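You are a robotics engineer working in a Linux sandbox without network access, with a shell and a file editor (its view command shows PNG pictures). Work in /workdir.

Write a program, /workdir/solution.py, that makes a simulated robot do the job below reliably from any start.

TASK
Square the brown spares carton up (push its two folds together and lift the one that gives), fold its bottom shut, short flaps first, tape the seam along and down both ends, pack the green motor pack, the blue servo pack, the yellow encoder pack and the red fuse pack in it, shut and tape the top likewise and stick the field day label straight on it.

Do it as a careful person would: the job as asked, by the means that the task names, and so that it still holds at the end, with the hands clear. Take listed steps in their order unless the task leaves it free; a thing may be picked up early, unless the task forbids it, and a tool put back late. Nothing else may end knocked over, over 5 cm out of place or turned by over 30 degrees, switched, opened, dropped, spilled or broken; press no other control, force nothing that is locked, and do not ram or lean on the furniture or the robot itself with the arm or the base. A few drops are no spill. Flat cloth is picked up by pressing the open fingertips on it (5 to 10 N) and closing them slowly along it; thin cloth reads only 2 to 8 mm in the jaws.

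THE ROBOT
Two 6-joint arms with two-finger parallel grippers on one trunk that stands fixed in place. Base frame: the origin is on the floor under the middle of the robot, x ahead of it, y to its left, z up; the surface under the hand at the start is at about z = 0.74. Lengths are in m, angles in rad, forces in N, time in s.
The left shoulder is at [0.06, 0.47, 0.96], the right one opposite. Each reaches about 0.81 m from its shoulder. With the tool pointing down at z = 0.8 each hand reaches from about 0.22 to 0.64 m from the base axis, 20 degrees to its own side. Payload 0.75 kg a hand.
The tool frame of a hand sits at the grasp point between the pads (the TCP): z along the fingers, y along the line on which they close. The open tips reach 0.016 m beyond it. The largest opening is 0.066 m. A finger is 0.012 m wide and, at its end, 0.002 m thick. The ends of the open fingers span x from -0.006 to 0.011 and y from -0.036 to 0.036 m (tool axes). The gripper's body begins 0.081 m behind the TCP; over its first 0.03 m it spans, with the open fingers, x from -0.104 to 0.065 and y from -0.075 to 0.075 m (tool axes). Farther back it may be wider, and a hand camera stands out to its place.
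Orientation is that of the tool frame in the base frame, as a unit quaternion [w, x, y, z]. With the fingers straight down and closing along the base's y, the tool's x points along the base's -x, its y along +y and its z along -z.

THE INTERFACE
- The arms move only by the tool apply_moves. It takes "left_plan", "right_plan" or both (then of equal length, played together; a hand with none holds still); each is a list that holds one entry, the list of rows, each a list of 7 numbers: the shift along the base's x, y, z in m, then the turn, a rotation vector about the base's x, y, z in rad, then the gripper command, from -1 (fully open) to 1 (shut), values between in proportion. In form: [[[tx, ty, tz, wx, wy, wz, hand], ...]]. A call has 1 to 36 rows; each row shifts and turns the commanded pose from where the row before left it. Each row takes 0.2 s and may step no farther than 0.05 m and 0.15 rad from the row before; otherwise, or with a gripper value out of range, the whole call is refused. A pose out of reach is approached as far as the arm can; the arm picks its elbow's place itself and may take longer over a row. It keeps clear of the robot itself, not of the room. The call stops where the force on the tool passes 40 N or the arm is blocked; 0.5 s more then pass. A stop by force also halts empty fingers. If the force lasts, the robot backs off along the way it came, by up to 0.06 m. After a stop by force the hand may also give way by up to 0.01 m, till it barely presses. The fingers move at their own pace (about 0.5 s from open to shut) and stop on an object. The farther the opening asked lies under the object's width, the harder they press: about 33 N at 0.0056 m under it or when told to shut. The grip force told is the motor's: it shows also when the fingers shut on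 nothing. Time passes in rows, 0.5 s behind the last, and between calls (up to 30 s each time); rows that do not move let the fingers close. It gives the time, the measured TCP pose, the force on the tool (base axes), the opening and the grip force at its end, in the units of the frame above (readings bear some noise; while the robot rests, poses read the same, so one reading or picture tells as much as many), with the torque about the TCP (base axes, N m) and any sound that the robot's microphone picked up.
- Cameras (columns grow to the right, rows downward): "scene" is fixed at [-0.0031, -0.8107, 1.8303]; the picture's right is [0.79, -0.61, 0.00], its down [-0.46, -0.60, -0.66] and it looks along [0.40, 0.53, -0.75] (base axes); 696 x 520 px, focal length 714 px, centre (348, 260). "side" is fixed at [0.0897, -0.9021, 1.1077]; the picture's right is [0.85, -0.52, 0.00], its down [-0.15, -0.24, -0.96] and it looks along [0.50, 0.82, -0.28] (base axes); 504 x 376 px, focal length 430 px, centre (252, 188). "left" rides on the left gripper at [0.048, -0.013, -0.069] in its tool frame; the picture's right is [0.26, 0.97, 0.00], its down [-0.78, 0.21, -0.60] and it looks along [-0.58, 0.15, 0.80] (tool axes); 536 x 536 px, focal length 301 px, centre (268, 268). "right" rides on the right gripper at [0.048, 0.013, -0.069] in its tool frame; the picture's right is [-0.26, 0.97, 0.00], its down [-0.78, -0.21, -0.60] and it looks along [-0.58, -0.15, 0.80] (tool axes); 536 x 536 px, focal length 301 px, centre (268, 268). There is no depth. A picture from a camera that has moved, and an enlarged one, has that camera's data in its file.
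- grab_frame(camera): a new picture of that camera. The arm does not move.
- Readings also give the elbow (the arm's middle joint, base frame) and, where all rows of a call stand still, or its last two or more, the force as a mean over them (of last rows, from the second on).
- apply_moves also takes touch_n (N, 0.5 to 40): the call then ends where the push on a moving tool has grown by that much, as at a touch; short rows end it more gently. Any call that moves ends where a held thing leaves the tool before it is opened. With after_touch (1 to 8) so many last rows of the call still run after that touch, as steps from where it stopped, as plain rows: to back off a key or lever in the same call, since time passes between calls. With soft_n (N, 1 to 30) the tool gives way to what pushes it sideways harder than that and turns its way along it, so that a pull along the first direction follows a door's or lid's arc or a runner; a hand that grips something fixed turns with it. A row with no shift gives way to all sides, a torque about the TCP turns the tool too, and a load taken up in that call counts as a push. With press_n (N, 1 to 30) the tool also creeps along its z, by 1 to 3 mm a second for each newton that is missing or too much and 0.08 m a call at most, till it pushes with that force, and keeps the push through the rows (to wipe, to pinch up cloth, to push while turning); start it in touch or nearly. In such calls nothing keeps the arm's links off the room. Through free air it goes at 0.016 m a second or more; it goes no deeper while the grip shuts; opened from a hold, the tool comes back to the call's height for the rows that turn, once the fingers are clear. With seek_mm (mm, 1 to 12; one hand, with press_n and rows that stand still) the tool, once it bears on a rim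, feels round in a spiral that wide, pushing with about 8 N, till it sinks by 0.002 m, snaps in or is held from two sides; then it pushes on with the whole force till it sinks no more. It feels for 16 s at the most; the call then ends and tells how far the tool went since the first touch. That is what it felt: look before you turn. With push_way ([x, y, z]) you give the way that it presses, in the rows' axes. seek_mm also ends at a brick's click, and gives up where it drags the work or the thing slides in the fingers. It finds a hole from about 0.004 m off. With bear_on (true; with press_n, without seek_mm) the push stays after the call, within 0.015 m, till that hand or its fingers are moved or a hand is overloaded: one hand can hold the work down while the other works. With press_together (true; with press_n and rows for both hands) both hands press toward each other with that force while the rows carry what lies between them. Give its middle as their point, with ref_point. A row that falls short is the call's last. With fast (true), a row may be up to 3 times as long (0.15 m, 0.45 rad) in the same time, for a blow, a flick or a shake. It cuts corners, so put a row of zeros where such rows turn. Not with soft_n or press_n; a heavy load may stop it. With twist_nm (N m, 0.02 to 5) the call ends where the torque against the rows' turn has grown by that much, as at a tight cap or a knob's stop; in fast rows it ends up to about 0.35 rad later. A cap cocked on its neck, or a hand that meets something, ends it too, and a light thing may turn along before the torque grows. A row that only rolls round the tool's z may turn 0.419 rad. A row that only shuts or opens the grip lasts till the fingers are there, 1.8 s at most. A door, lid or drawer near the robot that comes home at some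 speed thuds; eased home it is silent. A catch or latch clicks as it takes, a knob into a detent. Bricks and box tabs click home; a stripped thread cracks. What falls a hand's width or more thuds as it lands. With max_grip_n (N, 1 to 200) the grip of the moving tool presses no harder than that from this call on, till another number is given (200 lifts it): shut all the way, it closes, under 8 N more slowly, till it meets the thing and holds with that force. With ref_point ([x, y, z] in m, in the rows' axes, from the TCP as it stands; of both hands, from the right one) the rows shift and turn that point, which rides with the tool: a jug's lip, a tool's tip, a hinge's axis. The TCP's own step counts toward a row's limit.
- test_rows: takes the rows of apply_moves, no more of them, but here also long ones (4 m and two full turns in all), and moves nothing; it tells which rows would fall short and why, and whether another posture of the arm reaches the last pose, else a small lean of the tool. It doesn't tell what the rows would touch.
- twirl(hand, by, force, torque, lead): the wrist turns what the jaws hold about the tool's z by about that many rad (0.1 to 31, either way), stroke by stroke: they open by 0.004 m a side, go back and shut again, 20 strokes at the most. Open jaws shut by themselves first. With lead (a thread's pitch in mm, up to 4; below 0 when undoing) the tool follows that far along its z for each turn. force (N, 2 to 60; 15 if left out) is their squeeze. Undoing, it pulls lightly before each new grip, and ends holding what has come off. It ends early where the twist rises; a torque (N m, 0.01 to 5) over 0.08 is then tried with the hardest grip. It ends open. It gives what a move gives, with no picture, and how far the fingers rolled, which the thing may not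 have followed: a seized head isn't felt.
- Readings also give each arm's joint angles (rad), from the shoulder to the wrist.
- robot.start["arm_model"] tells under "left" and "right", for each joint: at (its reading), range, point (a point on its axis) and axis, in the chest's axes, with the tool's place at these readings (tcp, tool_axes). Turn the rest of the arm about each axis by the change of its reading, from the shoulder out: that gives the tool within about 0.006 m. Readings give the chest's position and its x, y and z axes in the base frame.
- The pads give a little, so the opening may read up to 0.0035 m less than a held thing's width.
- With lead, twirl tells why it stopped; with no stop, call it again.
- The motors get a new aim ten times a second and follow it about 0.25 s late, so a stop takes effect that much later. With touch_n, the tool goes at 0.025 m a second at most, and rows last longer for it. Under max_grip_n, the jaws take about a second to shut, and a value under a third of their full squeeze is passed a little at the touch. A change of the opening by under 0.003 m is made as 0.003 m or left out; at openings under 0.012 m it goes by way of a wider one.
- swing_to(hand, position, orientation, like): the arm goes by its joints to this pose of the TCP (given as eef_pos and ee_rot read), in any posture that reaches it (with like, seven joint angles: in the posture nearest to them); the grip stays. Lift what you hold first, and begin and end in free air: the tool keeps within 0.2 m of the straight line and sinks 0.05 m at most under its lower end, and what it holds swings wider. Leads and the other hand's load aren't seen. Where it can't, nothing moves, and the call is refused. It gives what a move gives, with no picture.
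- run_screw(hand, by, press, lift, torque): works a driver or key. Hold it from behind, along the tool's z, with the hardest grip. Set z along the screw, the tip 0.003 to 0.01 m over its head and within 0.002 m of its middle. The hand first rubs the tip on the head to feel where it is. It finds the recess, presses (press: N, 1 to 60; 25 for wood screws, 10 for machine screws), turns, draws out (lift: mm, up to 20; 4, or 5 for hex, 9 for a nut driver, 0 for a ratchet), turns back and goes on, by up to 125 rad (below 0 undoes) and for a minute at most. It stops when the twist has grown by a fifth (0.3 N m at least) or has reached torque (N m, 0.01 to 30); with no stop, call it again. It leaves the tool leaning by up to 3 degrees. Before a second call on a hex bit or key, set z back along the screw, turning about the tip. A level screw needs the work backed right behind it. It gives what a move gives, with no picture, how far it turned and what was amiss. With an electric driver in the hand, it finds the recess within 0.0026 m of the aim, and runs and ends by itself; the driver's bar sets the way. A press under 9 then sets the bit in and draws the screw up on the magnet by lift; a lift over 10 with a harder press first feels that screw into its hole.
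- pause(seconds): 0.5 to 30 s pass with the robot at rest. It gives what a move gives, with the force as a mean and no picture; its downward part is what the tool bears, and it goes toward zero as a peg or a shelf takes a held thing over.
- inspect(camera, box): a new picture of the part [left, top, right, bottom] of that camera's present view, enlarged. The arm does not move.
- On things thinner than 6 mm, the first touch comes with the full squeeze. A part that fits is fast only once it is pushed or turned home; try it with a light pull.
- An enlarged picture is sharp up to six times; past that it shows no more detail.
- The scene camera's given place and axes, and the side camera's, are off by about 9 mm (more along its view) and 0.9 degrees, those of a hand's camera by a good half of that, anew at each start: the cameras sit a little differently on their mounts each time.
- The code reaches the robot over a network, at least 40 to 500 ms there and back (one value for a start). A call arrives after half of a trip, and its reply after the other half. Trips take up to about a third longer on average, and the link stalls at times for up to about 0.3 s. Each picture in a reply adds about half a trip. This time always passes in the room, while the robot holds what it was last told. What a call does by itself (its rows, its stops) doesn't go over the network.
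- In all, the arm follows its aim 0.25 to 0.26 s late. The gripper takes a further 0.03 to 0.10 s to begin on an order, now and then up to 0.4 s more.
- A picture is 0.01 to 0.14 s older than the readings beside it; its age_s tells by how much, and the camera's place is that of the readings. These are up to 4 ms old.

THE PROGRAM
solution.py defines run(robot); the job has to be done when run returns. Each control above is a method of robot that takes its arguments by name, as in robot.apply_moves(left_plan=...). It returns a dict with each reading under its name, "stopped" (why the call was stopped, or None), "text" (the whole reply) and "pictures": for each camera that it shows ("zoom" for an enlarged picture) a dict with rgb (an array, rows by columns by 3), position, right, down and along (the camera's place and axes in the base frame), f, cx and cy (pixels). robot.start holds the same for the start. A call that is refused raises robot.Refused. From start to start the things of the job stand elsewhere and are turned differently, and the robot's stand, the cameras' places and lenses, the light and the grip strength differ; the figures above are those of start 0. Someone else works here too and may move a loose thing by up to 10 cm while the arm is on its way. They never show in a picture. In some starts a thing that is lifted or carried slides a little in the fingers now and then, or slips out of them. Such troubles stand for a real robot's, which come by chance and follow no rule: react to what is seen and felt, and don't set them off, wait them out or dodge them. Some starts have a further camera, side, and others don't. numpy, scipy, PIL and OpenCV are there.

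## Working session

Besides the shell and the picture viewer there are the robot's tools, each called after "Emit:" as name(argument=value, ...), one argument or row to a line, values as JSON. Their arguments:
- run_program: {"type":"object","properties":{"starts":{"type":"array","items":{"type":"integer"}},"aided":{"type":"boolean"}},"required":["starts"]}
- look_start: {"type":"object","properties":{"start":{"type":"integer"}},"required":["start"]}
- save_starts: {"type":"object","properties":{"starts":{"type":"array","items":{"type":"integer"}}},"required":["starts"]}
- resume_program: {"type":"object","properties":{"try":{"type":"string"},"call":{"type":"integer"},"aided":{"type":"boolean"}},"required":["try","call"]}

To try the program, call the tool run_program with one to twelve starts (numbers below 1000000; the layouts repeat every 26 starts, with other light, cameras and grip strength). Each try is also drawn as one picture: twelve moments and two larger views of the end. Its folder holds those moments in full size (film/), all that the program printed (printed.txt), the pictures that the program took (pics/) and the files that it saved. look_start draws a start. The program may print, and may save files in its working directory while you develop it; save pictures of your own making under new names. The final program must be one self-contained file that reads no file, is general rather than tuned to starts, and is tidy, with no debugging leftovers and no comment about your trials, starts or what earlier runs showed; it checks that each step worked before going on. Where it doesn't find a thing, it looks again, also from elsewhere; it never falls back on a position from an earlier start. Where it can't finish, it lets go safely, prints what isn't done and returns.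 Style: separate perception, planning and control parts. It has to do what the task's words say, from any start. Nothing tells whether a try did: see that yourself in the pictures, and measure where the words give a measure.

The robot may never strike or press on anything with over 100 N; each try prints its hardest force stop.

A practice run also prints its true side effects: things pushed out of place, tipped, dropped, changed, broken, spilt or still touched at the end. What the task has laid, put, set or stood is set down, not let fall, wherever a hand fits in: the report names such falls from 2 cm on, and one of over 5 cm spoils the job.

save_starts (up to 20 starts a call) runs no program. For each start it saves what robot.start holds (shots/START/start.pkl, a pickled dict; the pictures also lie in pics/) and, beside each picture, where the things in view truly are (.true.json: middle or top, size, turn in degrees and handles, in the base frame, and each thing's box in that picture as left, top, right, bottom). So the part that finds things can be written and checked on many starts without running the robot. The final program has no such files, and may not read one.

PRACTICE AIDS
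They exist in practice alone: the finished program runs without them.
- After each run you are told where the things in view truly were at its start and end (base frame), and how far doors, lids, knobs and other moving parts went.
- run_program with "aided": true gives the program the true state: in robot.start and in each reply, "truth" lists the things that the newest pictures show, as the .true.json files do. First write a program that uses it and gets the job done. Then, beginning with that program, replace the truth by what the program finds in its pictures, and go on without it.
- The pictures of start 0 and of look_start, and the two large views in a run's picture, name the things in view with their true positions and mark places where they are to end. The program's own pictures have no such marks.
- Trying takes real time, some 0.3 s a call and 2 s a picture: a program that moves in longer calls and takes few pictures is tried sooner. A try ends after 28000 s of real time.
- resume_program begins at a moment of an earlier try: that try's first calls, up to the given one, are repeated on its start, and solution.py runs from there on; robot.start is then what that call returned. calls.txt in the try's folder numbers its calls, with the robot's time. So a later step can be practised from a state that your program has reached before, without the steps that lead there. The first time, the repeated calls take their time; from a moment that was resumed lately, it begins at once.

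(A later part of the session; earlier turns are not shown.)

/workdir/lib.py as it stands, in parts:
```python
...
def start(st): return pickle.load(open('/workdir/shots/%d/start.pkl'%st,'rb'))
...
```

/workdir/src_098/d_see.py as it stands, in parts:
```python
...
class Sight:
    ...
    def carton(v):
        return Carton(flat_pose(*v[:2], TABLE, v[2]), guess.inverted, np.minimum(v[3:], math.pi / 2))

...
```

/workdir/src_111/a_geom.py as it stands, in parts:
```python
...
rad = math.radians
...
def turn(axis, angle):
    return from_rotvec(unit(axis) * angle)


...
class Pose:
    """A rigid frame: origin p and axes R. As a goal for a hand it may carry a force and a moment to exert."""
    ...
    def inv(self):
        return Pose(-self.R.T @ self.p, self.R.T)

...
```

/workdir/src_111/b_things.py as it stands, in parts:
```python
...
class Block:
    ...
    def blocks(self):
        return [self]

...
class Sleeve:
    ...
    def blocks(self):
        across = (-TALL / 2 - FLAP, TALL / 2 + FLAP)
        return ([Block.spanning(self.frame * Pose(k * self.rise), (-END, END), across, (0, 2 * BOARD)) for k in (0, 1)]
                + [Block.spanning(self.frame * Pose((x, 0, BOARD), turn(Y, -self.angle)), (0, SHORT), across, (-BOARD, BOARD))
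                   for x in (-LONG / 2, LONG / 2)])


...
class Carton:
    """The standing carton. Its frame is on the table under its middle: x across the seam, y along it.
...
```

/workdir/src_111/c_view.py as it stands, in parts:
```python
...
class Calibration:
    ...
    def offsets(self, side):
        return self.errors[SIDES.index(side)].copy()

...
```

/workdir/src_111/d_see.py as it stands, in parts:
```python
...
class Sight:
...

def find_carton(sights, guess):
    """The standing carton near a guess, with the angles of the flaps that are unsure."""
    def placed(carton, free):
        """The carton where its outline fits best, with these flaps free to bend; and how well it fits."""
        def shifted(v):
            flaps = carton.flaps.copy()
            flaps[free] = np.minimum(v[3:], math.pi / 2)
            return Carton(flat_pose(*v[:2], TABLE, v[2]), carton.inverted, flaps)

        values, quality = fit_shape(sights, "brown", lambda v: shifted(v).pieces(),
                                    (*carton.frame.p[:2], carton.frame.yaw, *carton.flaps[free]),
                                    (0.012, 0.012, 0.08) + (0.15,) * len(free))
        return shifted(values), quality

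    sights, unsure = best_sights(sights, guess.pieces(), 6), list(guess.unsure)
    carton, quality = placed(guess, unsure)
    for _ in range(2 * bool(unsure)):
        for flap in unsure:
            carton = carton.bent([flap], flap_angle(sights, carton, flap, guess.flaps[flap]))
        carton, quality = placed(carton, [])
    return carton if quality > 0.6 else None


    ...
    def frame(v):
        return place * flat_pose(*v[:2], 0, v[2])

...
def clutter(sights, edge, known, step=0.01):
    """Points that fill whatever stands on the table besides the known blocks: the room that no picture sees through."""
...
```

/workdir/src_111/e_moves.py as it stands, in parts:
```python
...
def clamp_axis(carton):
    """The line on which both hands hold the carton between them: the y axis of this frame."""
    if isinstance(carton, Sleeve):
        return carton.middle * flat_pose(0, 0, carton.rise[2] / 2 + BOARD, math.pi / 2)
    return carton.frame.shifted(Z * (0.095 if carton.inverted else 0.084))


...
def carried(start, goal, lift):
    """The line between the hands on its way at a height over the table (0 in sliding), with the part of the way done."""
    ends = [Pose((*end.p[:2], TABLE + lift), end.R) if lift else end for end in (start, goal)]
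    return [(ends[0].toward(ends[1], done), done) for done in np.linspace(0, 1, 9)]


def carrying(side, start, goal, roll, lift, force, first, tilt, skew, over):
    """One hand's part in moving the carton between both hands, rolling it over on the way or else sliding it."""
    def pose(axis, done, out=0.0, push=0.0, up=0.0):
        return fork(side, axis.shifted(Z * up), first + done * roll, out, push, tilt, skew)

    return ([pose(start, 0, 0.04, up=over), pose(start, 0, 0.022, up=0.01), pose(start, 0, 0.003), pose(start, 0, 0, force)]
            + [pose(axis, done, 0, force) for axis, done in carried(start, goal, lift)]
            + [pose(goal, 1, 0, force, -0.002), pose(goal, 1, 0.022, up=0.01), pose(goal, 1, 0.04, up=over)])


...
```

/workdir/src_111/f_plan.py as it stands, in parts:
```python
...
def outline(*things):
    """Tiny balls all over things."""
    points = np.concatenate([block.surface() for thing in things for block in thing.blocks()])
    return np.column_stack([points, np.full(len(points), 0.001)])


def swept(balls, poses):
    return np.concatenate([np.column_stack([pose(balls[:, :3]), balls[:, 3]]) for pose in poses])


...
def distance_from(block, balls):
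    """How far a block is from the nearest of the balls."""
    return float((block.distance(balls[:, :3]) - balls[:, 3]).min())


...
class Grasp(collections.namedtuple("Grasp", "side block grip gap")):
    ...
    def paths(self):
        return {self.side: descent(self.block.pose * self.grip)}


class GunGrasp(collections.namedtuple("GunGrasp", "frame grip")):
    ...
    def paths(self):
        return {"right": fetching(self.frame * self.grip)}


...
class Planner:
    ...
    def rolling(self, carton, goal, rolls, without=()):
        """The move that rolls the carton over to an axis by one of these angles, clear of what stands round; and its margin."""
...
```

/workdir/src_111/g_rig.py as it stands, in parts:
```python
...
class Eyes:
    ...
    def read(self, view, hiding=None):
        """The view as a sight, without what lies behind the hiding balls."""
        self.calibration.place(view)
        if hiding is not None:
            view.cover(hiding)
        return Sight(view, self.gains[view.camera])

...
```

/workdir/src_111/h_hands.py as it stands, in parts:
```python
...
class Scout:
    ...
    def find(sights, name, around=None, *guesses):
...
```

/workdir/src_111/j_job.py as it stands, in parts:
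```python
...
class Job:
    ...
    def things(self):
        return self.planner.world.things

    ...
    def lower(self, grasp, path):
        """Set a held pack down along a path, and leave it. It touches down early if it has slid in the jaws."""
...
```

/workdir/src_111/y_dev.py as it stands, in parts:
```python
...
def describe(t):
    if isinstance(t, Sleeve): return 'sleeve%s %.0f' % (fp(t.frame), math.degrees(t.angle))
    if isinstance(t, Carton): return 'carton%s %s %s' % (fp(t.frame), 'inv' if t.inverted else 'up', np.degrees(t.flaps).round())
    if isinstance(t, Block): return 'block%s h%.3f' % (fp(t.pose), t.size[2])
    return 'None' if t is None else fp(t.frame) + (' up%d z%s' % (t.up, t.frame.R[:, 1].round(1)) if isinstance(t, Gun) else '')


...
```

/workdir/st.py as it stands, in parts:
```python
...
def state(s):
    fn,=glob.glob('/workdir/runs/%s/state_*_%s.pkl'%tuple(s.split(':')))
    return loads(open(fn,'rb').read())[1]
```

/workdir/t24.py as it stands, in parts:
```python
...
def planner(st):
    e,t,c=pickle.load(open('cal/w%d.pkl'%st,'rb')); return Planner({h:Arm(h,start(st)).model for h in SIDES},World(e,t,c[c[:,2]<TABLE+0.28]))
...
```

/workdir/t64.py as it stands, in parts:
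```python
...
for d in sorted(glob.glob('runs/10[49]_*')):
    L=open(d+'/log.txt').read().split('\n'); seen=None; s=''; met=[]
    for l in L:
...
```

```bash
cd /workdir; cat st.py; cat > t70.py <<'E'
exec(open('st.py').read())
import glob,re
for d in sorted(glob.glob('runs/1[01]*_start*')):
    fs=sorted(glob.glob(d+'/state_06_*.pkl'),key=lambda f:int(f.split('_')[-1][:-4]))
    if not fs: continue
    try: J=state(d[5:]+':'+fs[-1].split('_')[-1][:-4])
    except Exception as e: print(d,e); continue
    c=J.carton
    if not c.inverted: continue
    goal=Carton(J.work,False,(0,0,0,0))
    rec=[]
    _c=carrying
    def spy(*a):
        p=_c(*a); rec.append((id(p),a,p)); return p
    globals()['carrying']=spy
    try: m,mg=J.planner.rolling(c,clamp_axis(goal),(180,-180))
    except Exception as e: print(d,e); continue
    finally: globals()['carrying']=_c
    st={a[0]:a[3:] for i,a,p in rec if any(p is q for q in m.paths.values())}
    L=open(d+'/log.txt').read()
    seg=L[L.find('STEP 6'):L.find('STEP 7')]
    pre=L[:L.find('STEP 7')]
    tr=[l for l in pre.split('\n') if 'find_carton' in l]
    print(d[5:],describe(c),'m%.2f'%mg,st['left'][:2],st['left'][3:5],st['right'][3:5],'| before',re.findall(r'y-?\d+.0|[blrf]w=\d+',tr[-2]),'after',re.findall(r'in \[.*?\]',tr[-1]))
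E
python3 t70.py
```

```text
exec(open('lib.py').read())
import sys,time
class Refused(Exception): pass
def state(s):
    fn,=glob.glob('/workdir/runs/%s/state_*_%s.pkl'%tuple(s.split(':')))
    return loads(open(fn,'rb').read())[1]
runs/102_start19 there is no room or no reach to roll the carton over
102_start20 carton(0.416 -0.137 38.7) inv [90. 90. 90. 90.] m0.13 (180, 0.16) (-20, 24) (-20, 13) | before ['y-51.0', 'bw=92', 'lw=87', 'rw=87'] after ['in [0.407, -0.135, 0.748]']
102_start21 carton(0.414 -0.137 37.9) inv [90. 90. 90. 90.] m0.21 (180, 0.16) (-20, 24) (-20, 13) | before ['y-52.0', 'bw=92', 'lw=87', 'rw=87'] after ['in [0.408, -0.132, 0.748]']
102_start22 carton(0.404 -0.138 39.4) inv [90. 90. 90. 90.] m0.24 (-180, 0.16) (20, 13) (160, 13) | before ['y-51.0', 'bw=88', 'lw=91', 'rw=91'] after ['in [0.412, -0.139, 0.748]']
runs/102_start23 there is no room or no reach to roll the carton over
102_start24 carton(0.401 -0.176 29.4) inv [90. 90. 90. 90.] m0.66 (180, 0.16) (200, 13) (0, 13) | before ['y-62.0', 'bw=88', 'lw=91', 'rw=91'] after ['in [0.386, -0.181, 0.748]']
102_start25 carton(0.435 -0.154 33.3) inv [90. 90. 90. 90.] m0.33 (180, 0.16) (220, 13) (-20, 13) | before ['y-57.0', 'bw=92', 'lw=87', 'rw=87'] after ['in [0.419, -0.156, 0.748]']
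102_start34 carton(0.378 -0.183 33.2) inv [90. 90. 90. 90.] m0.23 (-180, 0.16) (180, 17) (180, 13) | before ['y-57.0', 'bw=87', 'lw=92', 'rw=92'] after ['in [0.378, -0.176, 0.748]']
104_start27 carton(0.432 -0.143 34.8) inv [90. 90. 90. 90.] m0.14 (-180, 0.16) (40, 13) (160, 13) | before ['y-54.0', 'bw=92', 'lw=87', 'rw=87'] after ['in [0.426, -0.142, 0.748]']
104_start42 carton(0.432 -0.141 36.5) inv [90. 90. 90. 90.] m0.17 (-180, 0.19) (40, 13) (160, 17) | before ['y-55.0', 'bw=92', 'lw=87', 'rw=87'] after ['in [0.435, -0.142, 0.748]']
104_start49 carton(0.413 -0.132 39.2) inv [90. 90. 90. 90.] m0.06 (180, 0.16) (-20, 24) (-20, 13) | before ['y-52.0', 'bw=92', 'lw=87', 'rw=87'] after ['in [0.406, -0.132, 0.748]']
109_start52 carton(0.414 -0.135 38.4) inv [90. 90. 90. 90.] m0.16 (180, 0.16) (-20, 24) (-20, 13) | before ['y-52.0', 'bw=92', 'lw=87', 'rw=87'] after ['in [0.403, -0.131, 0.748]']
109_start53 carton(0.429 -0.142 35.4) inv [90. 90. 90. 90.] m0.14 (-180, 0.16) (40, 13) (160, 13) | before ['y-54.0', 'bw=92', 'lw=87', 'rw=87'] after ['in [0.427, -0.143, 0.748]']
109_start54 carton(0.403 -0.139 38.7) inv [90. 90. 90. 90.] m0.25 (-180, 0.16) (20, 13) (160, 13) | before ['y-52.0', 'bw=87', 'lw=92', 'rw=92'] after ['in [0.406, -0.139, 0.748]']
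109_start56 carton(0.408 -0.136 39.2) inv [90. 90. 90. 90.] m0.19 (-180, 0.16) (20, 13) (160, 13) | before ['y-52.0', 'bw=88', 'lw=91', 'rw=91'] after ['in [0.402, -0.139, 0.748]']
109_start57 carton(0.418 -0.133 38.6) inv [90. 90. 90. 90.] m0.08 (180, 0.16) (-20, 24) (-20, 13) | before ['y-52.0', 'bw=92', 'lw=87', 'rw=87'] after ['in [0.411, -0.131, 0.748]']
109_start59 carton(0.397 -0.140 38.6) inv [90. 90. 90. 90.] m0.26 (-180, 0.16) (180, 17) (160, 13) | before ['y-52.0', 'bw=87', 'lw=92', 'rw=92'] after ['in [0.406, -0.142, 0.748]']
109_start60 carton(0.395 -0.176 29.4) inv [90. 90. 90. 90.] m0.47 (180, 0.16) (200, 13) (0, 13) | before ['y-61.0', 'bw=88', 'lw=91', 'rw=91'] after ['in [0.382, -0.174, 0.748]']
111_start62 carton(0.411 -0.147 38.9) inv [90. 90. 90. 90.] m0.15 (180, 0.16) (-20, 24) (-20, 13) | before ['y-52.0', 'bw=88', 'lw=91', 'rw=91'] after ['in [0.413, -0.144, 0.748]']
111_start63 carton(0.415 -0.131 38.4) inv [90. 90. 90. 90.] m0.09 (180, 0.16) (-20, 24) (-20, 13) | before ['y-52.0', 'bw=92', 'lw=87', 'rw=87'] after ['in [0.354, -0.167, 0.818]']
111_start64 carton(0.412 -0.139 38.4) inv [90. 90. 90. 90.] m0.21 (180, 0.16) (-20, 24) (-20, 13) | before ['y-52.0', 'bw=92', 'lw=87', 'rw=87'] after ['in [0.405, -0.127, 0.748]']
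111_start65 carton(0.413 -0.133 38.2) inv [90. 90. 90. 90.] m0.21 (180, 0.16) (-20, 24) (-20, 13) | before ['y-52.0', 'bw=92', 'lw=87', 'rw=87'] after ['in [0.354, -0.17, 0.818]']
111_start66 carton(0.420 -0.134 38.3) inv [90. 90. 90. 90.] m0.06 (180, 0.16) (-20, 24) (-20, 13) | before ['y-51.0', 'bw=92', 'lw=87', 'rw=87'] after ['in [0.414, -0.131, 0.748]']
111_start67 carton(0.418 -0.134 39.2) inv [90. 90. 90. 90.] m0.04 (180, 0.16) (-20, 24) (-20, 13) | before ['y-51.0', 'bw=92', 'lw=87', 'rw=87'] after ['in [0.409, -0.13, 0.748]']
111_start69 carton(0.382 -0.172 34.6) inv [90. 90. 90. 90.] m0.19 (180, 0.16) (-20, 24) (-20, 13) | before ['y-56.0', 'bw=88', 'lw=92', 'rw=92'] after ['in [0.415, -0.155, 0.911]']
111_start70 carton(0.390 -0.170 34.3) inv [90. 90. 90. 90.] m0.14 (-180, 0.16) (20, 13) (180, 30) | before ['y-56.0', 'bw=92', 'lw=87', 'rw=87'] after ['in [0.386, -0.167, 0.748]']
111_start71 carton(0.429 -0.133 37.3) inv [90. 90. 90. 90.] m0.03 (180, 0.19) (220, 13) (-20, 13) | before ['y-52.0', 'bw=92', 'lw=87', 'rw=87'] after ['in [0.426, -0.132, 0.748]']
```

```bash
cd /workdir; cat > t71.py <<'E'
exec(open('st.py').read())
import glob,re
for d in sorted(glob.glob('runs/111_start*'))+['runs/109_start52','runs/109_start57','runs/102_start20']:
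    fs=sorted(glob.glob(d+'/state_06_*.pkl'),key=lambda f:int(f.split('_')[-1][:-4]))
    if not fs: continue
    J=state(d[5:]+':'+fs[-1].split('_')[-1][:-4])
    c=J.carton
    goal=clamp_axis(Carton(J.work,False,(0,0,0,0))); start=clamp_axis(c)
    balls = swept(outline(c), [start.inv()])
    b=swept(balls, [axis * Pose(R=turn(Y, rad(done * 180))) for axis, done in carried(start, goal, 0.16)])
    W=J.planner.world
    print(d[5:],{n:round(min(distance_from(k,b) for k in t.blocks()),3) for n,t in W.things.items() if n!='carton'},'clut %.3f'%W.clutter.query(b[:,:3])[0].min(), 'offs',J.rig['left'].offsets.round(3),J.rig['right'].offsets.round(3))
    print('   ',[l[:70] for l in open(d+'/printed.txt').read().split('\n') if 'left the' in l or 'slip' in l])
E
python3 t71.py; grep -h "heard" runs/111_start6[359]/log.txt | cut -c1-60,200-400 | head -30
```

```text
111_start62 {'green': 0.364, 'blue': 0.404, 'yellow': 0.164, 'red': 0.272, 'gun': 0.258, 'feeder': 0.106} clut 0.101 offs [ 0.011 -0.003 -0.007 -0.018 -0.01  -0.012] [ 0.007 -0.012  0.005 -0.034  0.    -0.01 ]
    []
111_start63 {'green': 0.34, 'blue': 0.207, 'yellow': 0.245, 'red': 0.232, 'gun': 0.158, 'feeder': 0.111} clut 0.158 offs [ 0.005  0.004 -0.004 -0.008 -0.018  0.028] [-0.01  -0.008  0.009  0.024 -0.019 -0.006]
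    []
111_start64 {'green': 0.405, 'blue': 0.305, 'yellow': 0.261, 'red': 0.418, 'gun': 0.212, 'feeder': 0.18} clut 0.158 offs [-0.008 -0.001  0.005  0.037 -0.031  0.026] [-0.011  0.003 -0.004  0.02  -0.003 -0.049]
    []
111_start65 {'green': 0.269, 'blue': 0.3, 'yellow': 0.369, 'red': 0.15, 'gun': 0.353, 'feeder': 0.077} clut 0.189 offs [-0.004 -0.003  0.004  0.018 -0.032  0.068] [ 0.021  0.001 -0.001 -0.065 -0.018 -0.018]
    []
111_start66 {'green': 0.248, 'blue': 0.069, 'yellow': 0.289, 'red': 0.354, 'gun': 0.314, 'feeder': 0.059} clut 0.177 offs [-0.001 -0.008  0.001  0.058 -0.04   0.033] [-0.015 -0.004 -0.005 -0.011  0.071  0.087]
    ['Trouble in taping its bottom: stopped (right hand): the held thing lef', 'Trouble in packing the yellow pack: stopped in row 7 (left hand): the ']
111_start67 {'green': 0.419, 'blue': 0.387, 'yellow': 0.307, 'red': 0.117, 'gun': 0.211, 'feeder': 0.135} clut 0.258 offs [ 0.018  0.002 -0.007 -0.018 -0.035 -0.054] [-0.037  0.003 -0.006  0.061  0.039 -0.024]
    ['Trouble in making room: stopped in row 5 (left hand): the held thing l']
111_start69 {'green': 0.347, 'blue': 0.437, 'yellow': 0.274, 'red': 0.188, 'gun': 0.277, 'feeder': 0.08} clut 0.217 offs [ 0.008 -0.001  0.003 -0.031  0.006 -0.025] [-0.005 -0.004  0.002  0.004  0.018 -0.057]
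    ['Trouble in making room: stopped in row 5 (left hand): the held thing l', 'Trouble in taping its bottom: stopped in row 1 (right hand): the held ', 'Trouble in taping its bottom: stopped in row 7 (right hand): the held ', 'Trouble in taping its bottom: stopped in row 5 (right hand): the held ']
111_start70 {'green': 0.458, 'blue': 0.283, 'yellow': 0.357, 'red': 0.336, 'gun': 0.13, 'feeder': 0.21} clut 0.187 offs [ 0.     0.005  0.006 -0.001 -0.007  0.081] [ 0.007  0.005  0.006 -0.013 -0.011 -0.076]
    ['Trouble in packing the yellow pack: stopped in row 5 (left hand): the ']
111_start71 {'green': 0.434, 'blue': 0.193, 'yellow': 0.271, 'red': 0.389, 'gun': 0.182, 'feeder': 0.444} clut 0.154 offs [-0.01   0.005  0.003  0.026 -0.011  0.064] [ 0.008  0.009  0.002 -0.027 -0.006 -0.006]
    ['Trouble in packing the green pack: stopped in row 5 (left hand): the h']
109_start52 {'green': 0.249, 'blue': 0.387, 'yellow': 0.163, 'red': 0.351, 'gun': 0.268, 'feeder': 0.111} clut 0.178 offs [-0.032 -0.003 -0.004  0.088 -0.008 -0.028] [-0.015  0.001 -0.005  0.025  0.005  0.028]
    []
109_start57 {'green': 0.326, 'blue': 0.319, 'yellow': 0.229, 'red': 0.222, 'gun': 0.313, 'feeder': 0.041} clut 0.183 offs [-0.003 -0.009  0.008  0.008 -0.011 -0.017] [-0.017  0.001 -0.007  0.036  0.018 -0.01 ]
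    ['Trouble in making room: stopped in row 5 (left hand): the held thing l', 'Trouble in taping its top: stopped in row 6 (right hand): the held thi']
102_start20 {'green': 0.114, 'blue': 0.372, 'yellow': 0.324, 'red': 0.248, 'gun': 0.247, 'feeder': 0.067} clut 0.247 offs [ 0.011  0.004  0.004 -0.034 -0.007  0.01 ] [ 0.032  0.003  0.001 -0.085 -0.011  0.008]
    []
331 apply [('r', 32)] t=572.8 tape/run_tape/roll |r p[ 0.432
335 apply [('r', 30)] t=586.3 tape/run_tape/roll |r p[0.292 
336 apply [('r', 18)] t=590.8 tape/run_tape/roll |r p[0.263 
338 apply [('r', 2)] t=593.0 g/meet/roll |r p[0.265 0.092 1.
339 apply [('r', 25)] t=598.8 tape/run_tape/roll |r p[0.309 
493 apply [('r', 32)] t=906.1 tape/run_tape/roll |r p[ 0.426
497 apply [('r', 30)] t=919.7 tape/run_tape/roll |r p[0.284 
500 apply [('r', 2)] t=926.6 g/meet/roll |r p[0.257 0.085 1.
501 apply [('r', 24)] t=932.3 tape/run_tape/roll |r p[0.302 
355 apply [('r', 15)] t=532.0 begin/travel/swing STOP=stoppe f[ 1  0 -2] g0 || heard: thud; stopped in row 7 (right hand): the held thing left the tool; the commanded pose is now the measured one
406 apply [('r', 32)] t=604.8 tape/run_tape/roll |r p[ 0.38 
410 apply [('r', 30)] t=617.6 tape/run_tape/roll |r p[0.254 
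413 apply [('r', 2)] t=623.8 g/meet/roll |r p[0.23  0.055 1.
414 apply [('r', 24)] t=629.2 tape/run_tape/roll |r p[ 0.268
```

```bash
cd /workdir; cat > t72.py <<'E'
exec(open('st.py').read())
import glob,re
H=[0.084]
def clamp_axis(carton): return carton.frame.shifted(Z * (0.179-H[0] if carton.inverted else H[0]))
for d in ['runs/111_start63','runs/111_start65','runs/111_start69','runs/111_start66','runs/111_start71','runs/109_start53','runs/109_start54','runs/111_start70']:
    fs=sorted(glob.glob(d+'/state_06_*.pkl'),key=lambda f:int(f.split('_')[-1][:-4]))
    J=state(d[5:]+':'+fs[-1].split('_')[-1][:-4])
    c=J.carton
    goal=Carton(J.work,False,(0,0,0,0))
    out=[]
    for H[0] in (0.084,0.076):
      for roll in (180,-180):
        rec=[]
        _c=carrying
        def spy(*a):
            p=_c(*a); rec.append((id(p),a,p)); return p
        globals()['carrying']=spy
        try:
            m,mg=J.planner.rolling(c,clamp_axis(goal),(roll,))
            st={a[0]:a[3:] for i,a,p in rec if any(p is q for q in m.paths.values())}
            out.append('%.2f %s%s l%.2f'%(mg,st['left'][3:5],st['right'][3:5],st['left'][1]))
        except Exception as e: out.append('-')
        finally: globals()['carrying']=_c
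    print(d[5:],' | '.join(out),flush=True)
m=J.rig['left'].model
print([getattr(m,k) for k in dir(m) if 'stiff' in k.lower()], [ (k,v) for k,v in globals().items() if k.startswith('JOINT')])
E
python3 t72.py; grep -n "def find_carton" -A48 src/d_see.py; grep -n "def find_sleeve" -A25 src/d_see.py; grep -n "def fit_shape" -A32 src/d_see.py;  grep -n "def covered" -A14 src/d_see.py
```

```text
111_start63 0.09 (-20, 24)(-20, 13) l0.16 | 0.08 (20, 13)(160, 13) l0.16 | 0.07 (-20, 24)(-40, 17) l0.16 | 0.15 (20, 17)(160, 13) l0.16
111_start65 0.21 (-20, 24)(-20, 13) l0.16 | 0.20 (160, 24)(160, 13) l0.16 | 0.09 (-20, 24)(-40, 13) l0.16 | 0.24 (20, 17)(160, 13) l0.16
111_start69 0.19 (-20, 24)(-20, 13) l0.16 | 0.15 (180, 17)(160, 13) l0.16 | 0.43 (-20, 24)(0, 17) l0.16 | 0.04 (180, 13)(160, 13) l0.16
111_start66 0.06 (-20, 24)(-20, 13) l0.16 | 0.00 (20, 13)(160, 13) l0.16 | 0.04 (220, 13)(0, 17) l0.19 | 0.10 (20, 17)(160, 13) l0.16
111_start71 0.03 (220, 13)(-20, 13) l0.19 | - | - | 0.02 (40, 17)(160, 13) l0.19
109_start53 0.03 (220, 13)(0, 13) l0.16 | 0.14 (40, 13)(160, 13) l0.16 | 0.09 (220, 13)(-40, 13) l0.16 | 0.05 (160, 13)(180, 13) l0.16
109_start54 0.20 (-20, 24)(-20, 13) l0.16 | 0.25 (20, 13)(160, 13) l0.16 | 0.07 (-20, 30)(0, 17) l0.16 | 0.23 (180, 13)(160, 13) l0.16
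111_start70 0.12 (-20, 17)(0, 36) l0.16 | 0.14 (20, 13)(180, 30) l0.16 | - | 0.34 (20, 17)(180, 30) l0.16
[] [('JOINT_STIFFNESS', array([ 75., 190., 150.,  44.,  42.,  10.])), ('JOINT_FRICTION', array([0.003, 0.011, 0.008, 0.004, 0.004, 0.004])), ('JOINT_SAG', array([0.   , 0.003, 0.003, 0.01 , 0.006, 0.002]))]
258:def find_carton(sights, guess):
259-    """The standing carton near a guess, with the angles of the flaps that are unsure."""
260-    def placed(carton, free):
261-        """The carton where its outline fits best, with these flaps free to bend; and how well it fits."""
262-        def shifted(v):
263-            flaps = carton.flaps.copy()
264-            flaps[free] = np.minimum(v[3:], math.pi / 2)
265-            return Carton(flat_pose(*v[:2], TABLE, v[2]), carton.inverted, flaps)
266-
267-        values, quality = fit_shape(sights, "brown", lambda v: shifted(v).pieces(),
268-                                    (*carton.frame.p[:2], carton.frame.yaw, *carton.flaps[free]),
269-                                    (0.012, 0.012, 0.08) + (0.15,) * len(free))
270-        return shifted(values), quality
271-
272-    sights, unsure = best_sights(sights, guess.pieces(), 6), list(guess.unsure)
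273-    carton, quality = placed(guess, unsure)
274-    for _ in range(2 * bool(unsure)):
275-        for flap in unsure:
276-            carton = carton.bent([flap], flap_angle(sights, carton, flap, guess.flaps[flap]))
277-        carton, quality = placed(carton, [])
278-    return carton if quality > 0.6 else None
279-
280-
281-def flap_angle(sights, carton, flap, likely):
282-    """The angle at which a flap's edges show best, and its outline fits."""
283-    angles = np.radians(np.arange(-102, 91, 2))
284-    trials = [carton.bent([flap], angle) for angle in angles]
285-    flaps = [trial.blocks()[1 + flap] for trial in trials]
286-    rim = np.array([(0, y, 0.5) for y in np.linspace(-0.45, 0.45, 14)]
287-                   + [(0, y, z) for y in (-0.5, 0.5) for z in np.linspace(-0.1, 0.45, 5)])
288-    points, onward = (np.array([block.pose(rim * block.size + step * np.where(rim[:, 2:] == 0.5, Y, Z)) for block in flaps])
289-                      for step in (0, 0.002))
290-    body, *others = (block for k, block in enumerate(carton.blocks()) if k != 1 + flap)
291-    screens = [Block(body.pose.shifted(-Z * 0.01), body.size), *others]
292-    edges = sum(edge_strength(sight, points, onward, screens).mean(1) for sight in sights)
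293-    cover = np.array([covered(sights, trial.pieces(), lambda s: s.evidence("brown")) for trial in trials[::4]])
294-    outlines = np.interp(angles, angles[::4], cover / max(cover.max(), 1))
295-    return angles[np.argmax(edges + 10 * outlines - 0.03 * np.abs(angles - likely))]
296-
297-
298-def edge_strength(sight, points, onward, screens):
299-    """From 0.5 where an edge runs from a point onward, to -0.5 where none does; 0 where a screen hides the point."""
300-    view = sight.view
301-    pixels = view.project(points)
302-    across = (view.project(onward) - pixels)[..., ::-1] * (-1, 1)
303-    across /= np.linalg.norm(across, axis=2, keepdims=True) + 1e-9
304-    slopes = [cv2.remap(sight.slopes(), (pixels + off * across).astype(np.float32), None, cv2.INTER_LINEAR)
305-              for off in range(-2, 3)]
306-    shown = (view.sample(points, view.clear) > 0) & ~np.any([block.hides(view.pose.p, points) for block in screens], 0)
245:def find_sleeve(sights, guess):
246-    """The lying carton near a guess."""
247-    def sleeve(v):
248-        angle = float(np.clip(v[3], FLAT, rad(135)))
249-        return Sleeve(flat_pose(*v[:2], TABLE, v[2]) * Pose(-X * SHORT / 2 * math.cos(angle)), angle)
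250-
251-    starts = [Sleeve(guess.frame, angle) for angle in (FLAT, rad(35), rad(88))]
252-    fits = [fit_shape(sights, "brown", lambda v: sleeve(v).pieces(), (*start.middle.p[:2], start.frame.yaw, start.angle),
253-                      (0.012, 0.012, 0.08, 0.15)) for start in starts]
254-    values, quality = max(fits, key=lambda fit: covered(sights, sleeve(fit[0]).pieces(), lambda s: s.evidence("brown")))
255-    return sleeve(values) if quality > 0.6 else None
256-
257-
258-def find_carton(sights, guess):
259-    """The standing carton near a guess, with the angles of the flaps that are unsure."""
260-    def placed(carton, free):
261-        """The carton where its outline fits best, with these flaps free to bend; and how well it fits."""
262-        def shifted(v):
263-            flaps = carton.flaps.copy()
264-            flaps[free] = np.minimum(v[3:], math.pi / 2)
265-            return Carton(flat_pose(*v[:2], TABLE, v[2]), carton.inverted, flaps)
266-
267-        values, quality = fit_shape(sights, "brown", lambda v: shifted(v).pieces(),
268-                                    (*carton.frame.p[:2], carton.frame.yaw, *carton.flaps[free]),
269-                                    (0.012, 0.012, 0.08) + (0.15,) * len(free))
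270-        return shifted(values), quality
144:def fit_shape(sights, colour, shape, start, steps, count=6):
145-    """The values for which shape(values), a list of convex pieces, covers the colour best; and how well (0 to 1)."""
146-    sights = best_sights(sights, shape(start), count)
147-    values = climb(lambda v: covered(sights, shape(v), lambda s: s.evidence(colour)), start, steps)
148-    return values, share(sights, shape(values), lambda s: s.evidence(colour))
149-
150-
151-# The part of the table that the arms can reach, as a frame and its half sizes.
152-WORK_AREA = flat_pose(0.48, -0.1, TABLE, 0), 0.28, 0.75
153-
154-
155-def seen_from_above(sights, points, image):
156-    """The mean of image(sight) at points over the pictures that show them, and the number of those."""
157-    total, count = np.zeros(points.shape[:2]), np.zeros(points.shape[:2])
158-    for sight in sights:
159-        view = sight.view
160-        way = view.pose.p - points
161-        shown = view.sample(points, view.clear) * (way[..., 2] > 0.3 * np.linalg.norm(way, axis=2))
162-        shown = shown * (way @ view.pose.R[:, 2] < 0)
163-        total += shown * view.sample(points, image(sight))
164-        count += shown
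165-    return total / np.maximum(count, 1), count
166-
167-
168-def likely_places(sights, colour, size, height, count=3, step=0.004):
169-    """Where a rectangle of this colour may lie at a height over the table: the best (x, y, yaw)."""
170-    area, half_x, half_y = WORK_AREA
171-    points = grid(area.shifted(Z * height), half_x, half_y, step)
172-    mean, shown = seen_from_above(sights, points, lambda s: s.evidence(colour))
173-    mean = (mean * shown / (shown + 0.5)).astype(np.float32)
174-    near = np.minimum(*(np.hypot(points[..., 0] - 0.06, points[..., 1] - y) for y in (0.47, -0.47))) < 0.76
175-    half = step * round((norm(size[:2]) / 2 + 0.015) / step)
176-    cells = grid(Pose(), half, half, step)
103:def covered(sights, pieces, image):
104-    """The sum over all pictures of image(sight) within the pieces' silhouette."""
105-    total = 0.0
106-    for sight in sights:
107-        window, mask = silhouette(sight.view, pieces)
108-        if mask.size:
109-            total += float(np.einsum("ij,ij->", image(sight)[window], mask))
110-    return total
111-
112-
113-def share(sights, pieces, image):
114-    """The mean of image(sight) over the pieces' silhouettes."""
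115-    return covered(sights, pieces, image) / max(covered(sights, pieces, lambda s: s.view.clear.astype(np.float32)), 50)
116-
117-
```

```bash
cd /workdir; grep -n "def tape_shown" -A32 src/d_see.py; grep -n "def shown_in_place" -A12 src/d_see.py; cat sub.py; grep -E "^#" runs/111_start68/log.txt | tail -32 | cut -c1-200; awk '/STEP 2/{f=1} f' runs/111_start68/log.txt | grep -E "raise_walls|push|STOP" | head -24 | cut -c1-260
```

```text
381:def tape_shown(sight, carton, side):
382-    """Whether tape, which is of a fuller colour than the card beside it, covers one half of the seam and its end."""
383-    stations = [(y, 0) for y in (0.01, 0.04, 0.07, 0.1)] + [(END, -0.015), (END, -0.03)]
384-    points = carton.frame([[(x, SIGN[side] * y, carton.top + z) for x in (-0.056, -0.048, -0.006, 0.006, 0.048, 0.056)]
385-                           for y, z in stations])
386-    fullness = sight.view.sample(points, cv2.blur(sight.saturation, (5, 5)))
387-    fullness[sight.view.sample(points, sight.view.clear) == 0] = np.nan
388-    return bool((np.fmin(*fullness[:, 2:4].T) - np.fmin.reduce(fullness[:, [0, 1, 4, 5]], 1) > 0.15).all())
389-
390-
391-def shown_in_place(sights, colour, thing):
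392-    """Whether the pictures show a thing where it is taken to be, and no better anywhere near by."""
393-    pivot = Pose(middle(thing))
394-    pieces = [pivot.inv()(piece) for piece in thing.pieces()]
395-
396-    def shape(v):
397-        return [(pivot * flat_pose(*v[:2], 0, v[2]))(piece) for piece in pieces]
398-
399-    near = best_sights(sights, thing.pieces(), 3)
400-    best = fit_shape(near, colour, shape, (0, 0, 0), (0.02, 0.02, 0.1))[1]
401-    return share(near, thing.pieces(), lambda s: s.evidence(colour)) > max(0.3, best - 0.12)
402-
403-
404-def table_edge(sights):
405-    """The x of the table's front edge."""
406-    points = grid(flat_pose(0.32, -0.1, TABLE, 0), 0.14, 0.35, 0.002)
407-    mat = seen_from_above(sights, points, lambda s: s.colour("mat"))[0] > 0.3
408-    return float(np.percentile(points[0, mat.argmax(1), 0][mat.any(1)], 30))
409-
410-
411-def clutter(sights, edge, known, step=0.01):
412-    """Points that fill whatever stands on the table besides the known blocks: the room that no picture sees through."""
413-    area, half_x, half_y = WORK_AREA
391:def shown_in_place(sights, colour, thing):
392-    """Whether the pictures show a thing where it is taken to be, and no better anywhere near by."""
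393-    pivot = Pose(middle(thing))
394-    pieces = [pivot.inv()(piece) for piece in thing.pieces()]
395-
396-    def shape(v):
397-        return [(pivot * flat_pose(*v[:2], 0, v[2]))(piece) for piece in pieces]
398-
399-    near = best_sights(sights, thing.pieces(), 3)
400-    best = fit_shape(near, colour, shape, (0, 0, 0), (0.02, 0.02, 0.1))[1]
401-    return share(near, thing.pieces(), lambda s: s.evidence(colour)) > max(0.3, best - 0.12)
402-
403-
def sub(fn,a,b):
    fn='/workdir/src/'+[f for f in __import__('os').listdir('/workdir/src') if f.startswith(fn+'_')][0]
    s=open(fn).read(); assert s.count(a)==1,(fn,s.count(a),a); open(fn,'w').write(s.replace(a,b))
def cut(fn,a,b,new=''):
    fn='/workdir/src/'+[f for f in __import__('os').listdir('/workdir/src') if f.startswith(fn+'_')][0]
    s=open(fn).read(); assert s.count(a)==1,(fn,s.count(a),a); i=s.index(a); j=s.index(b,i+len(a)) if b else len(s); open(fn,'w').write(s[:i]+new+s[j:])
# levels ((0.74,), array([0.4  , 0.26 , 0.757]))
# find_pack blue block(0.404 0.257 148.2) h0.034 0.2s 
# find_sleeve  sleeve(0.468 -0.086 -93.8) 2 0.2s TRUE in [0.427, -0.083, 0.818] y-94.0 tNone bb=0 bw=178 fb=0 ft=0 lb=0 lt=0 lw=2 rb=0 rw=2
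# find_sleeve  sleeve(0.469 -0.086 -93.8) 2 0.1s TRUE in [0.427, -0.083, 0.818] y-94.0 tNone bb=0 bw=178 fb=0 ft=0 lb=0 lt=0 lw=2 rb=0 rw=2
# find_sleeve  sleeve(0.465 -0.085 -94.2) 2 0.1s TRUE in [0.424, -0.082, 0.818] y-94.0 tNone bb=0 bw=178 fb=0 ft=0 lb=0 lt=0 lw=2 rb=0 rw=2
# find_sleeve  sleeve(0.423 -0.076 -62.7) 2 0.2s TRUE in [0.386, -0.096, 0.818] y-63.0 tNone bb=0 bw=178 fb=0 ft=0 lb=0 lt=0 lw=2 rb=0 rw=2
# STEP 2 squaring the carton up 133
# find_sleeve  sleeve(0.423 -0.076 -63.0) 2 0.1s TRUE in [0.386, -0.096, 0.818] y-63.0 tNone bb=0 bw=178 fb=0 ft=0 lb=0 lt=0 lw=2 rb=0 rw=2
# TROUBLE stopped in row 9 (right hand): the arm was blocked; the commanded pose is now the measured one
# find_sleeve  sleeve(0.420 -0.075 -64.1) 2 0.2s TRUE in [0.383, -0.094, 0.818] y-64.0 tNone bb=0 bw=178 fb=0 ft=0 lb=0 lt=0 lw=2 rb=0 rw=2
# TROUBLE the fingers slide off the raised fold
# find_sleeve  sleeve(0.421 -0.084 -62.1) 2 0.1s TRUE in [0.384, -0.104, 0.818] y-62.0 tNone bb=0 bw=178 fb=0 ft=0 lb=0 lt=0 lw=2 rb=0 rw=2
# TROUBLE stopped in row 9 (right hand): the arm was blocked; the commanded pose is now the measured one
# find_sleeve  sleeve(0.418 -0.086 -63.3) 2 0.1s TRUE in [0.381, -0.105, 0.818] y-64.0 tNone bb=0 bw=178 fb=0 ft=0 lb=0 lt=0 lw=2 rb=0 rw=2
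# TROUBLE stopped in row 9 (right hand): the arm was blocked; the commanded pose is now the measured one
# find_sleeve  sleeve(0.416 -0.087 -64.4) 2 0.1s TRUE in [0.379, -0.105, 0.818] y-65.0 tNone bb=0 bw=178 fb=0 ft=0 lb=0 lt=0 lw=2 rb=0 rw=2
# TROUBLE the fingers slide off the raised fold
# find_sleeve  sleeve(0.415 -0.094 -62.4) 2 0.1s TRUE in [0.38, -0.115, 0.818] y-63.0 tNone bb=0 bw=178 fb=0 ft=0 lb=0 lt=0 lw=2 rb=0 rw=2
# levels ((0.74,), array([0.404, 0.257, 0.757]))
# find_pack blue block(0.405 0.257 -31.5) h0.034 0.2s 
# levels ((0.74,), array([0.42 , 0.46 , 0.757]))
# find_pack blue block(0.423 0.463 179.0) h0.034 0.2s 
# levels ((0.74,), array([0.513, 0.156, 0.759]))
# find_pack yellow block(0.512 0.157 73.9) h0.038 0.2s 
# TROUBLE stopped in row 5 (left hand): the held thing left the tool; the commanded pose is now the measured one
# find_sleeve  sleeve(0.417 -0.096 -62.6) 2 0.1s TRUE in [0.38, -0.115, 0.818] y-63.0 tNone bb=0 bw=178 fb=0 ft=0 lb=0 lt=0 lw=2 rb=0 rw=2
# levels ((0.74,), array([0.5  , 0.155, 0.74 ]))
# find_pack yellow block(0.506 0.160 73.4) h0.038 0.2s 
# levels ((0.74,), array([0.54 , 0.44 , 0.759]))
# find_pack yellow block(0.545 0.442 134.9) h0.038 0.2s 
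# find_sleeve  sleeve(0.458 -0.068 -69.7) 2 0.2s TRUE in [0.419, -0.083, 0.818] y-70.0 tNone bb=0 bw=178 fb=0 ft=0 lb=0 lt=0 lw=2 rb=0 rw=2
# TROUBLE stopped in row 10 (right hand): the arm was blocked; the commanded pose is now the measured one
145 apply [('l', 3), ('r', 3)] t=224.4 attempt/square/raise_walls |l p[0.361 0.053 0.769] e[0 1 2] f[-1  2  1] g0 |r p[ 0.556 -0.335  0.77 ] e[-2  0  3] f[-6 -1  1] g0
146 apply [('l', 3), ('r', 3)] t=225.8 attempt/square/raise_walls |l p[0.362 0.054 0.753] e[1 1 1] f[-5  8 11] g0 |r p[ 0.557 -0.336  0.755] e[-1 -1  3] f[-9 -1  9] g0
147 apply [('l', 1)] t=226.7 attempt/square/raise_walls |l p[0.362 0.053 0.754] e[ 1  1 -2] f[ 1  0 -3] g0
148 apply [('l', 2), ('r', 2)] t=227.8 square/raise_walls/reach |l p[0.368 0.038 0.756] e[0 0 1] f[-1  3  2] g0 |r p[ 0.553 -0.327  0.758] e[-2  1 -4] f[ 9  0 -3] g0
149 apply [('r', 1)] t=228.7 raise_walls/reach/settle |r p[ 0.554 -0.329  0.762] e[ 0 -1  1] f[-1  0 -3] g0
150 apply [('r', 4)] t=230.2 attempt/square/raise_walls |r p[ 0.545 -0.31   0.763] e[ 1 -2  1] f[ 9 -1  0] g0
151 apply [('l', 1), ('r', 1)] t=231.1 square/raise_walls/push |l p[0.368 0.037 0.756] e[ 0 -1  1] f[-1  2 -1] g0 |r p[ 0.544 -0.31   0.762] e[-1  0  1] f[-2 -3  0] g0
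152 apply [('l', 25), ('r', 25)] t=233.6 square/raise_walls/push STOP=stopped in row 9 (right hand): the arm was blocked; the commanded pose is now the measured one |l p[0.37  0.037 0.757] e[ 2 -1  2] f[-1  0 -1] g0 |r p[ 0.54  -0.316  0.762] e[  4 -26 -71] f[
171 apply [('l', 3), ('r', 3)] t=264.6 attempt/square/raise_walls |l p[0.363 0.053 0.77 ] e[ 2 -1  2] f[-2  2  2] g0 |r p[ 0.551 -0.34   0.769] e[ 1 -3  2] f[-6 -2  2] g0
172 apply [('l', 3), ('r', 3)] t=266.2 attempt/square/raise_walls |l p[0.364 0.053 0.753] e[3 0 1] f[-3  4  6] g0 |r p[ 0.553 -0.34   0.756] e[ 3 -3  3] f[-6 -1  8] g0
173 apply [('l', 1)] t=267.1 attempt/square/raise_walls |l p[0.364 0.054 0.758] e[4 0 0] f[ 1 -1 -2] g0
174 apply [('l', 2), ('r', 2)] t=268.3 square/raise_walls/reach |l p[0.368 0.041 0.756] e[0 1 1] f[-2  3  3] g0 |r p[ 0.545 -0.33   0.759] e[-2  1 -3] f[ 7  0 -3] g0
175 apply [('l', 1), ('r', 1)] t=269.2 raise_walls/reach/settle |l p[0.369 0.039 0.756] e[1 0 1] f[-2  3  2] g0 |r p[ 0.548 -0.333  0.765] e[ 1 -2  2] f[ 0  0 -3] g0
176 apply [('r', 4)] t=270.7 attempt/square/raise_walls |r p[ 0.538 -0.313  0.765] e[ 1 -3  2] f[ 9 -3 -1] g0
177 apply [('l', 1), ('r', 1)] t=271.6 square/raise_walls/push |l p[0.368 0.038 0.756] e[ 0 -2  0] f[-1  3  0] g0 |r p[ 0.539 -0.311  0.767] e[0 1 4] f[-4 -2  2] g0
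178 apply [('l', 25), ('r', 25)] t=277.4 square/raise_walls/push |l p[0.367 0.027 0.765] e[  0 -12   9] f[ 0 -1  0] g0 |r p[ 0.508 -0.251  0.837] e[-21  42   2] f[ 8  2 -1] g0
179 apply [('l', 18), ('r', 18)] t=281.7 square/raise_walls/push |l p[0.369 0.037 0.756] e[ 1 -2  1] f[0 0 0] g0 |r p[ 0.464 -0.162  0.908] e[-7 12 -3] f[ 0  1 -2] g0
180 apply [('r', 4)] t=283.2 square/raise_walls/press_top_fold |r p[ 0.465 -0.17   0.897] e[ -6   4 -13] f[0 1 2] g0
181 apply [('r', 4)] t=284.7 square/raise_walls/press_top_fold |r p[ 0.463 -0.163  0.911] e[-8 12 -1] f[ 2  1 -3] g0
182 apply [('r', 4)] t=286.2 square/raise_walls/press_top_fold |r p[ 0.458 -0.162  0.895] e[ -9   3 -15] f[ 0 -1  1] g0
183 apply [('r', 4)] t=287.7 square/raise_walls/press_top_fold |r p[ 0.459 -0.154  0.909] e[-8 11 -3] f[ 2  0 -3] g0
184 apply [('r', 4)] t=289.2 square/raise_walls/press_top_fold |r p[ 0.455 -0.154  0.895] e[ -8   2 -14] f[1 0 1] g0
185 apply [('r', 4)] t=290.8 square/raise_walls/press_top_fold |r p[ 0.456 -0.144  0.91 ] e[-7 12 -1] f[ 1  0 -3] g0
204 apply [('l', 3), ('r', 3)] t=320.6 attempt/square/raise_walls |l p[0.357 0.044 0.767] e[0 1 0] f[-2  3  2] g0 |r p[ 0.558 -0.343  0.77 ] e[-2 -2  3] f[-6 -1  2] g0
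```

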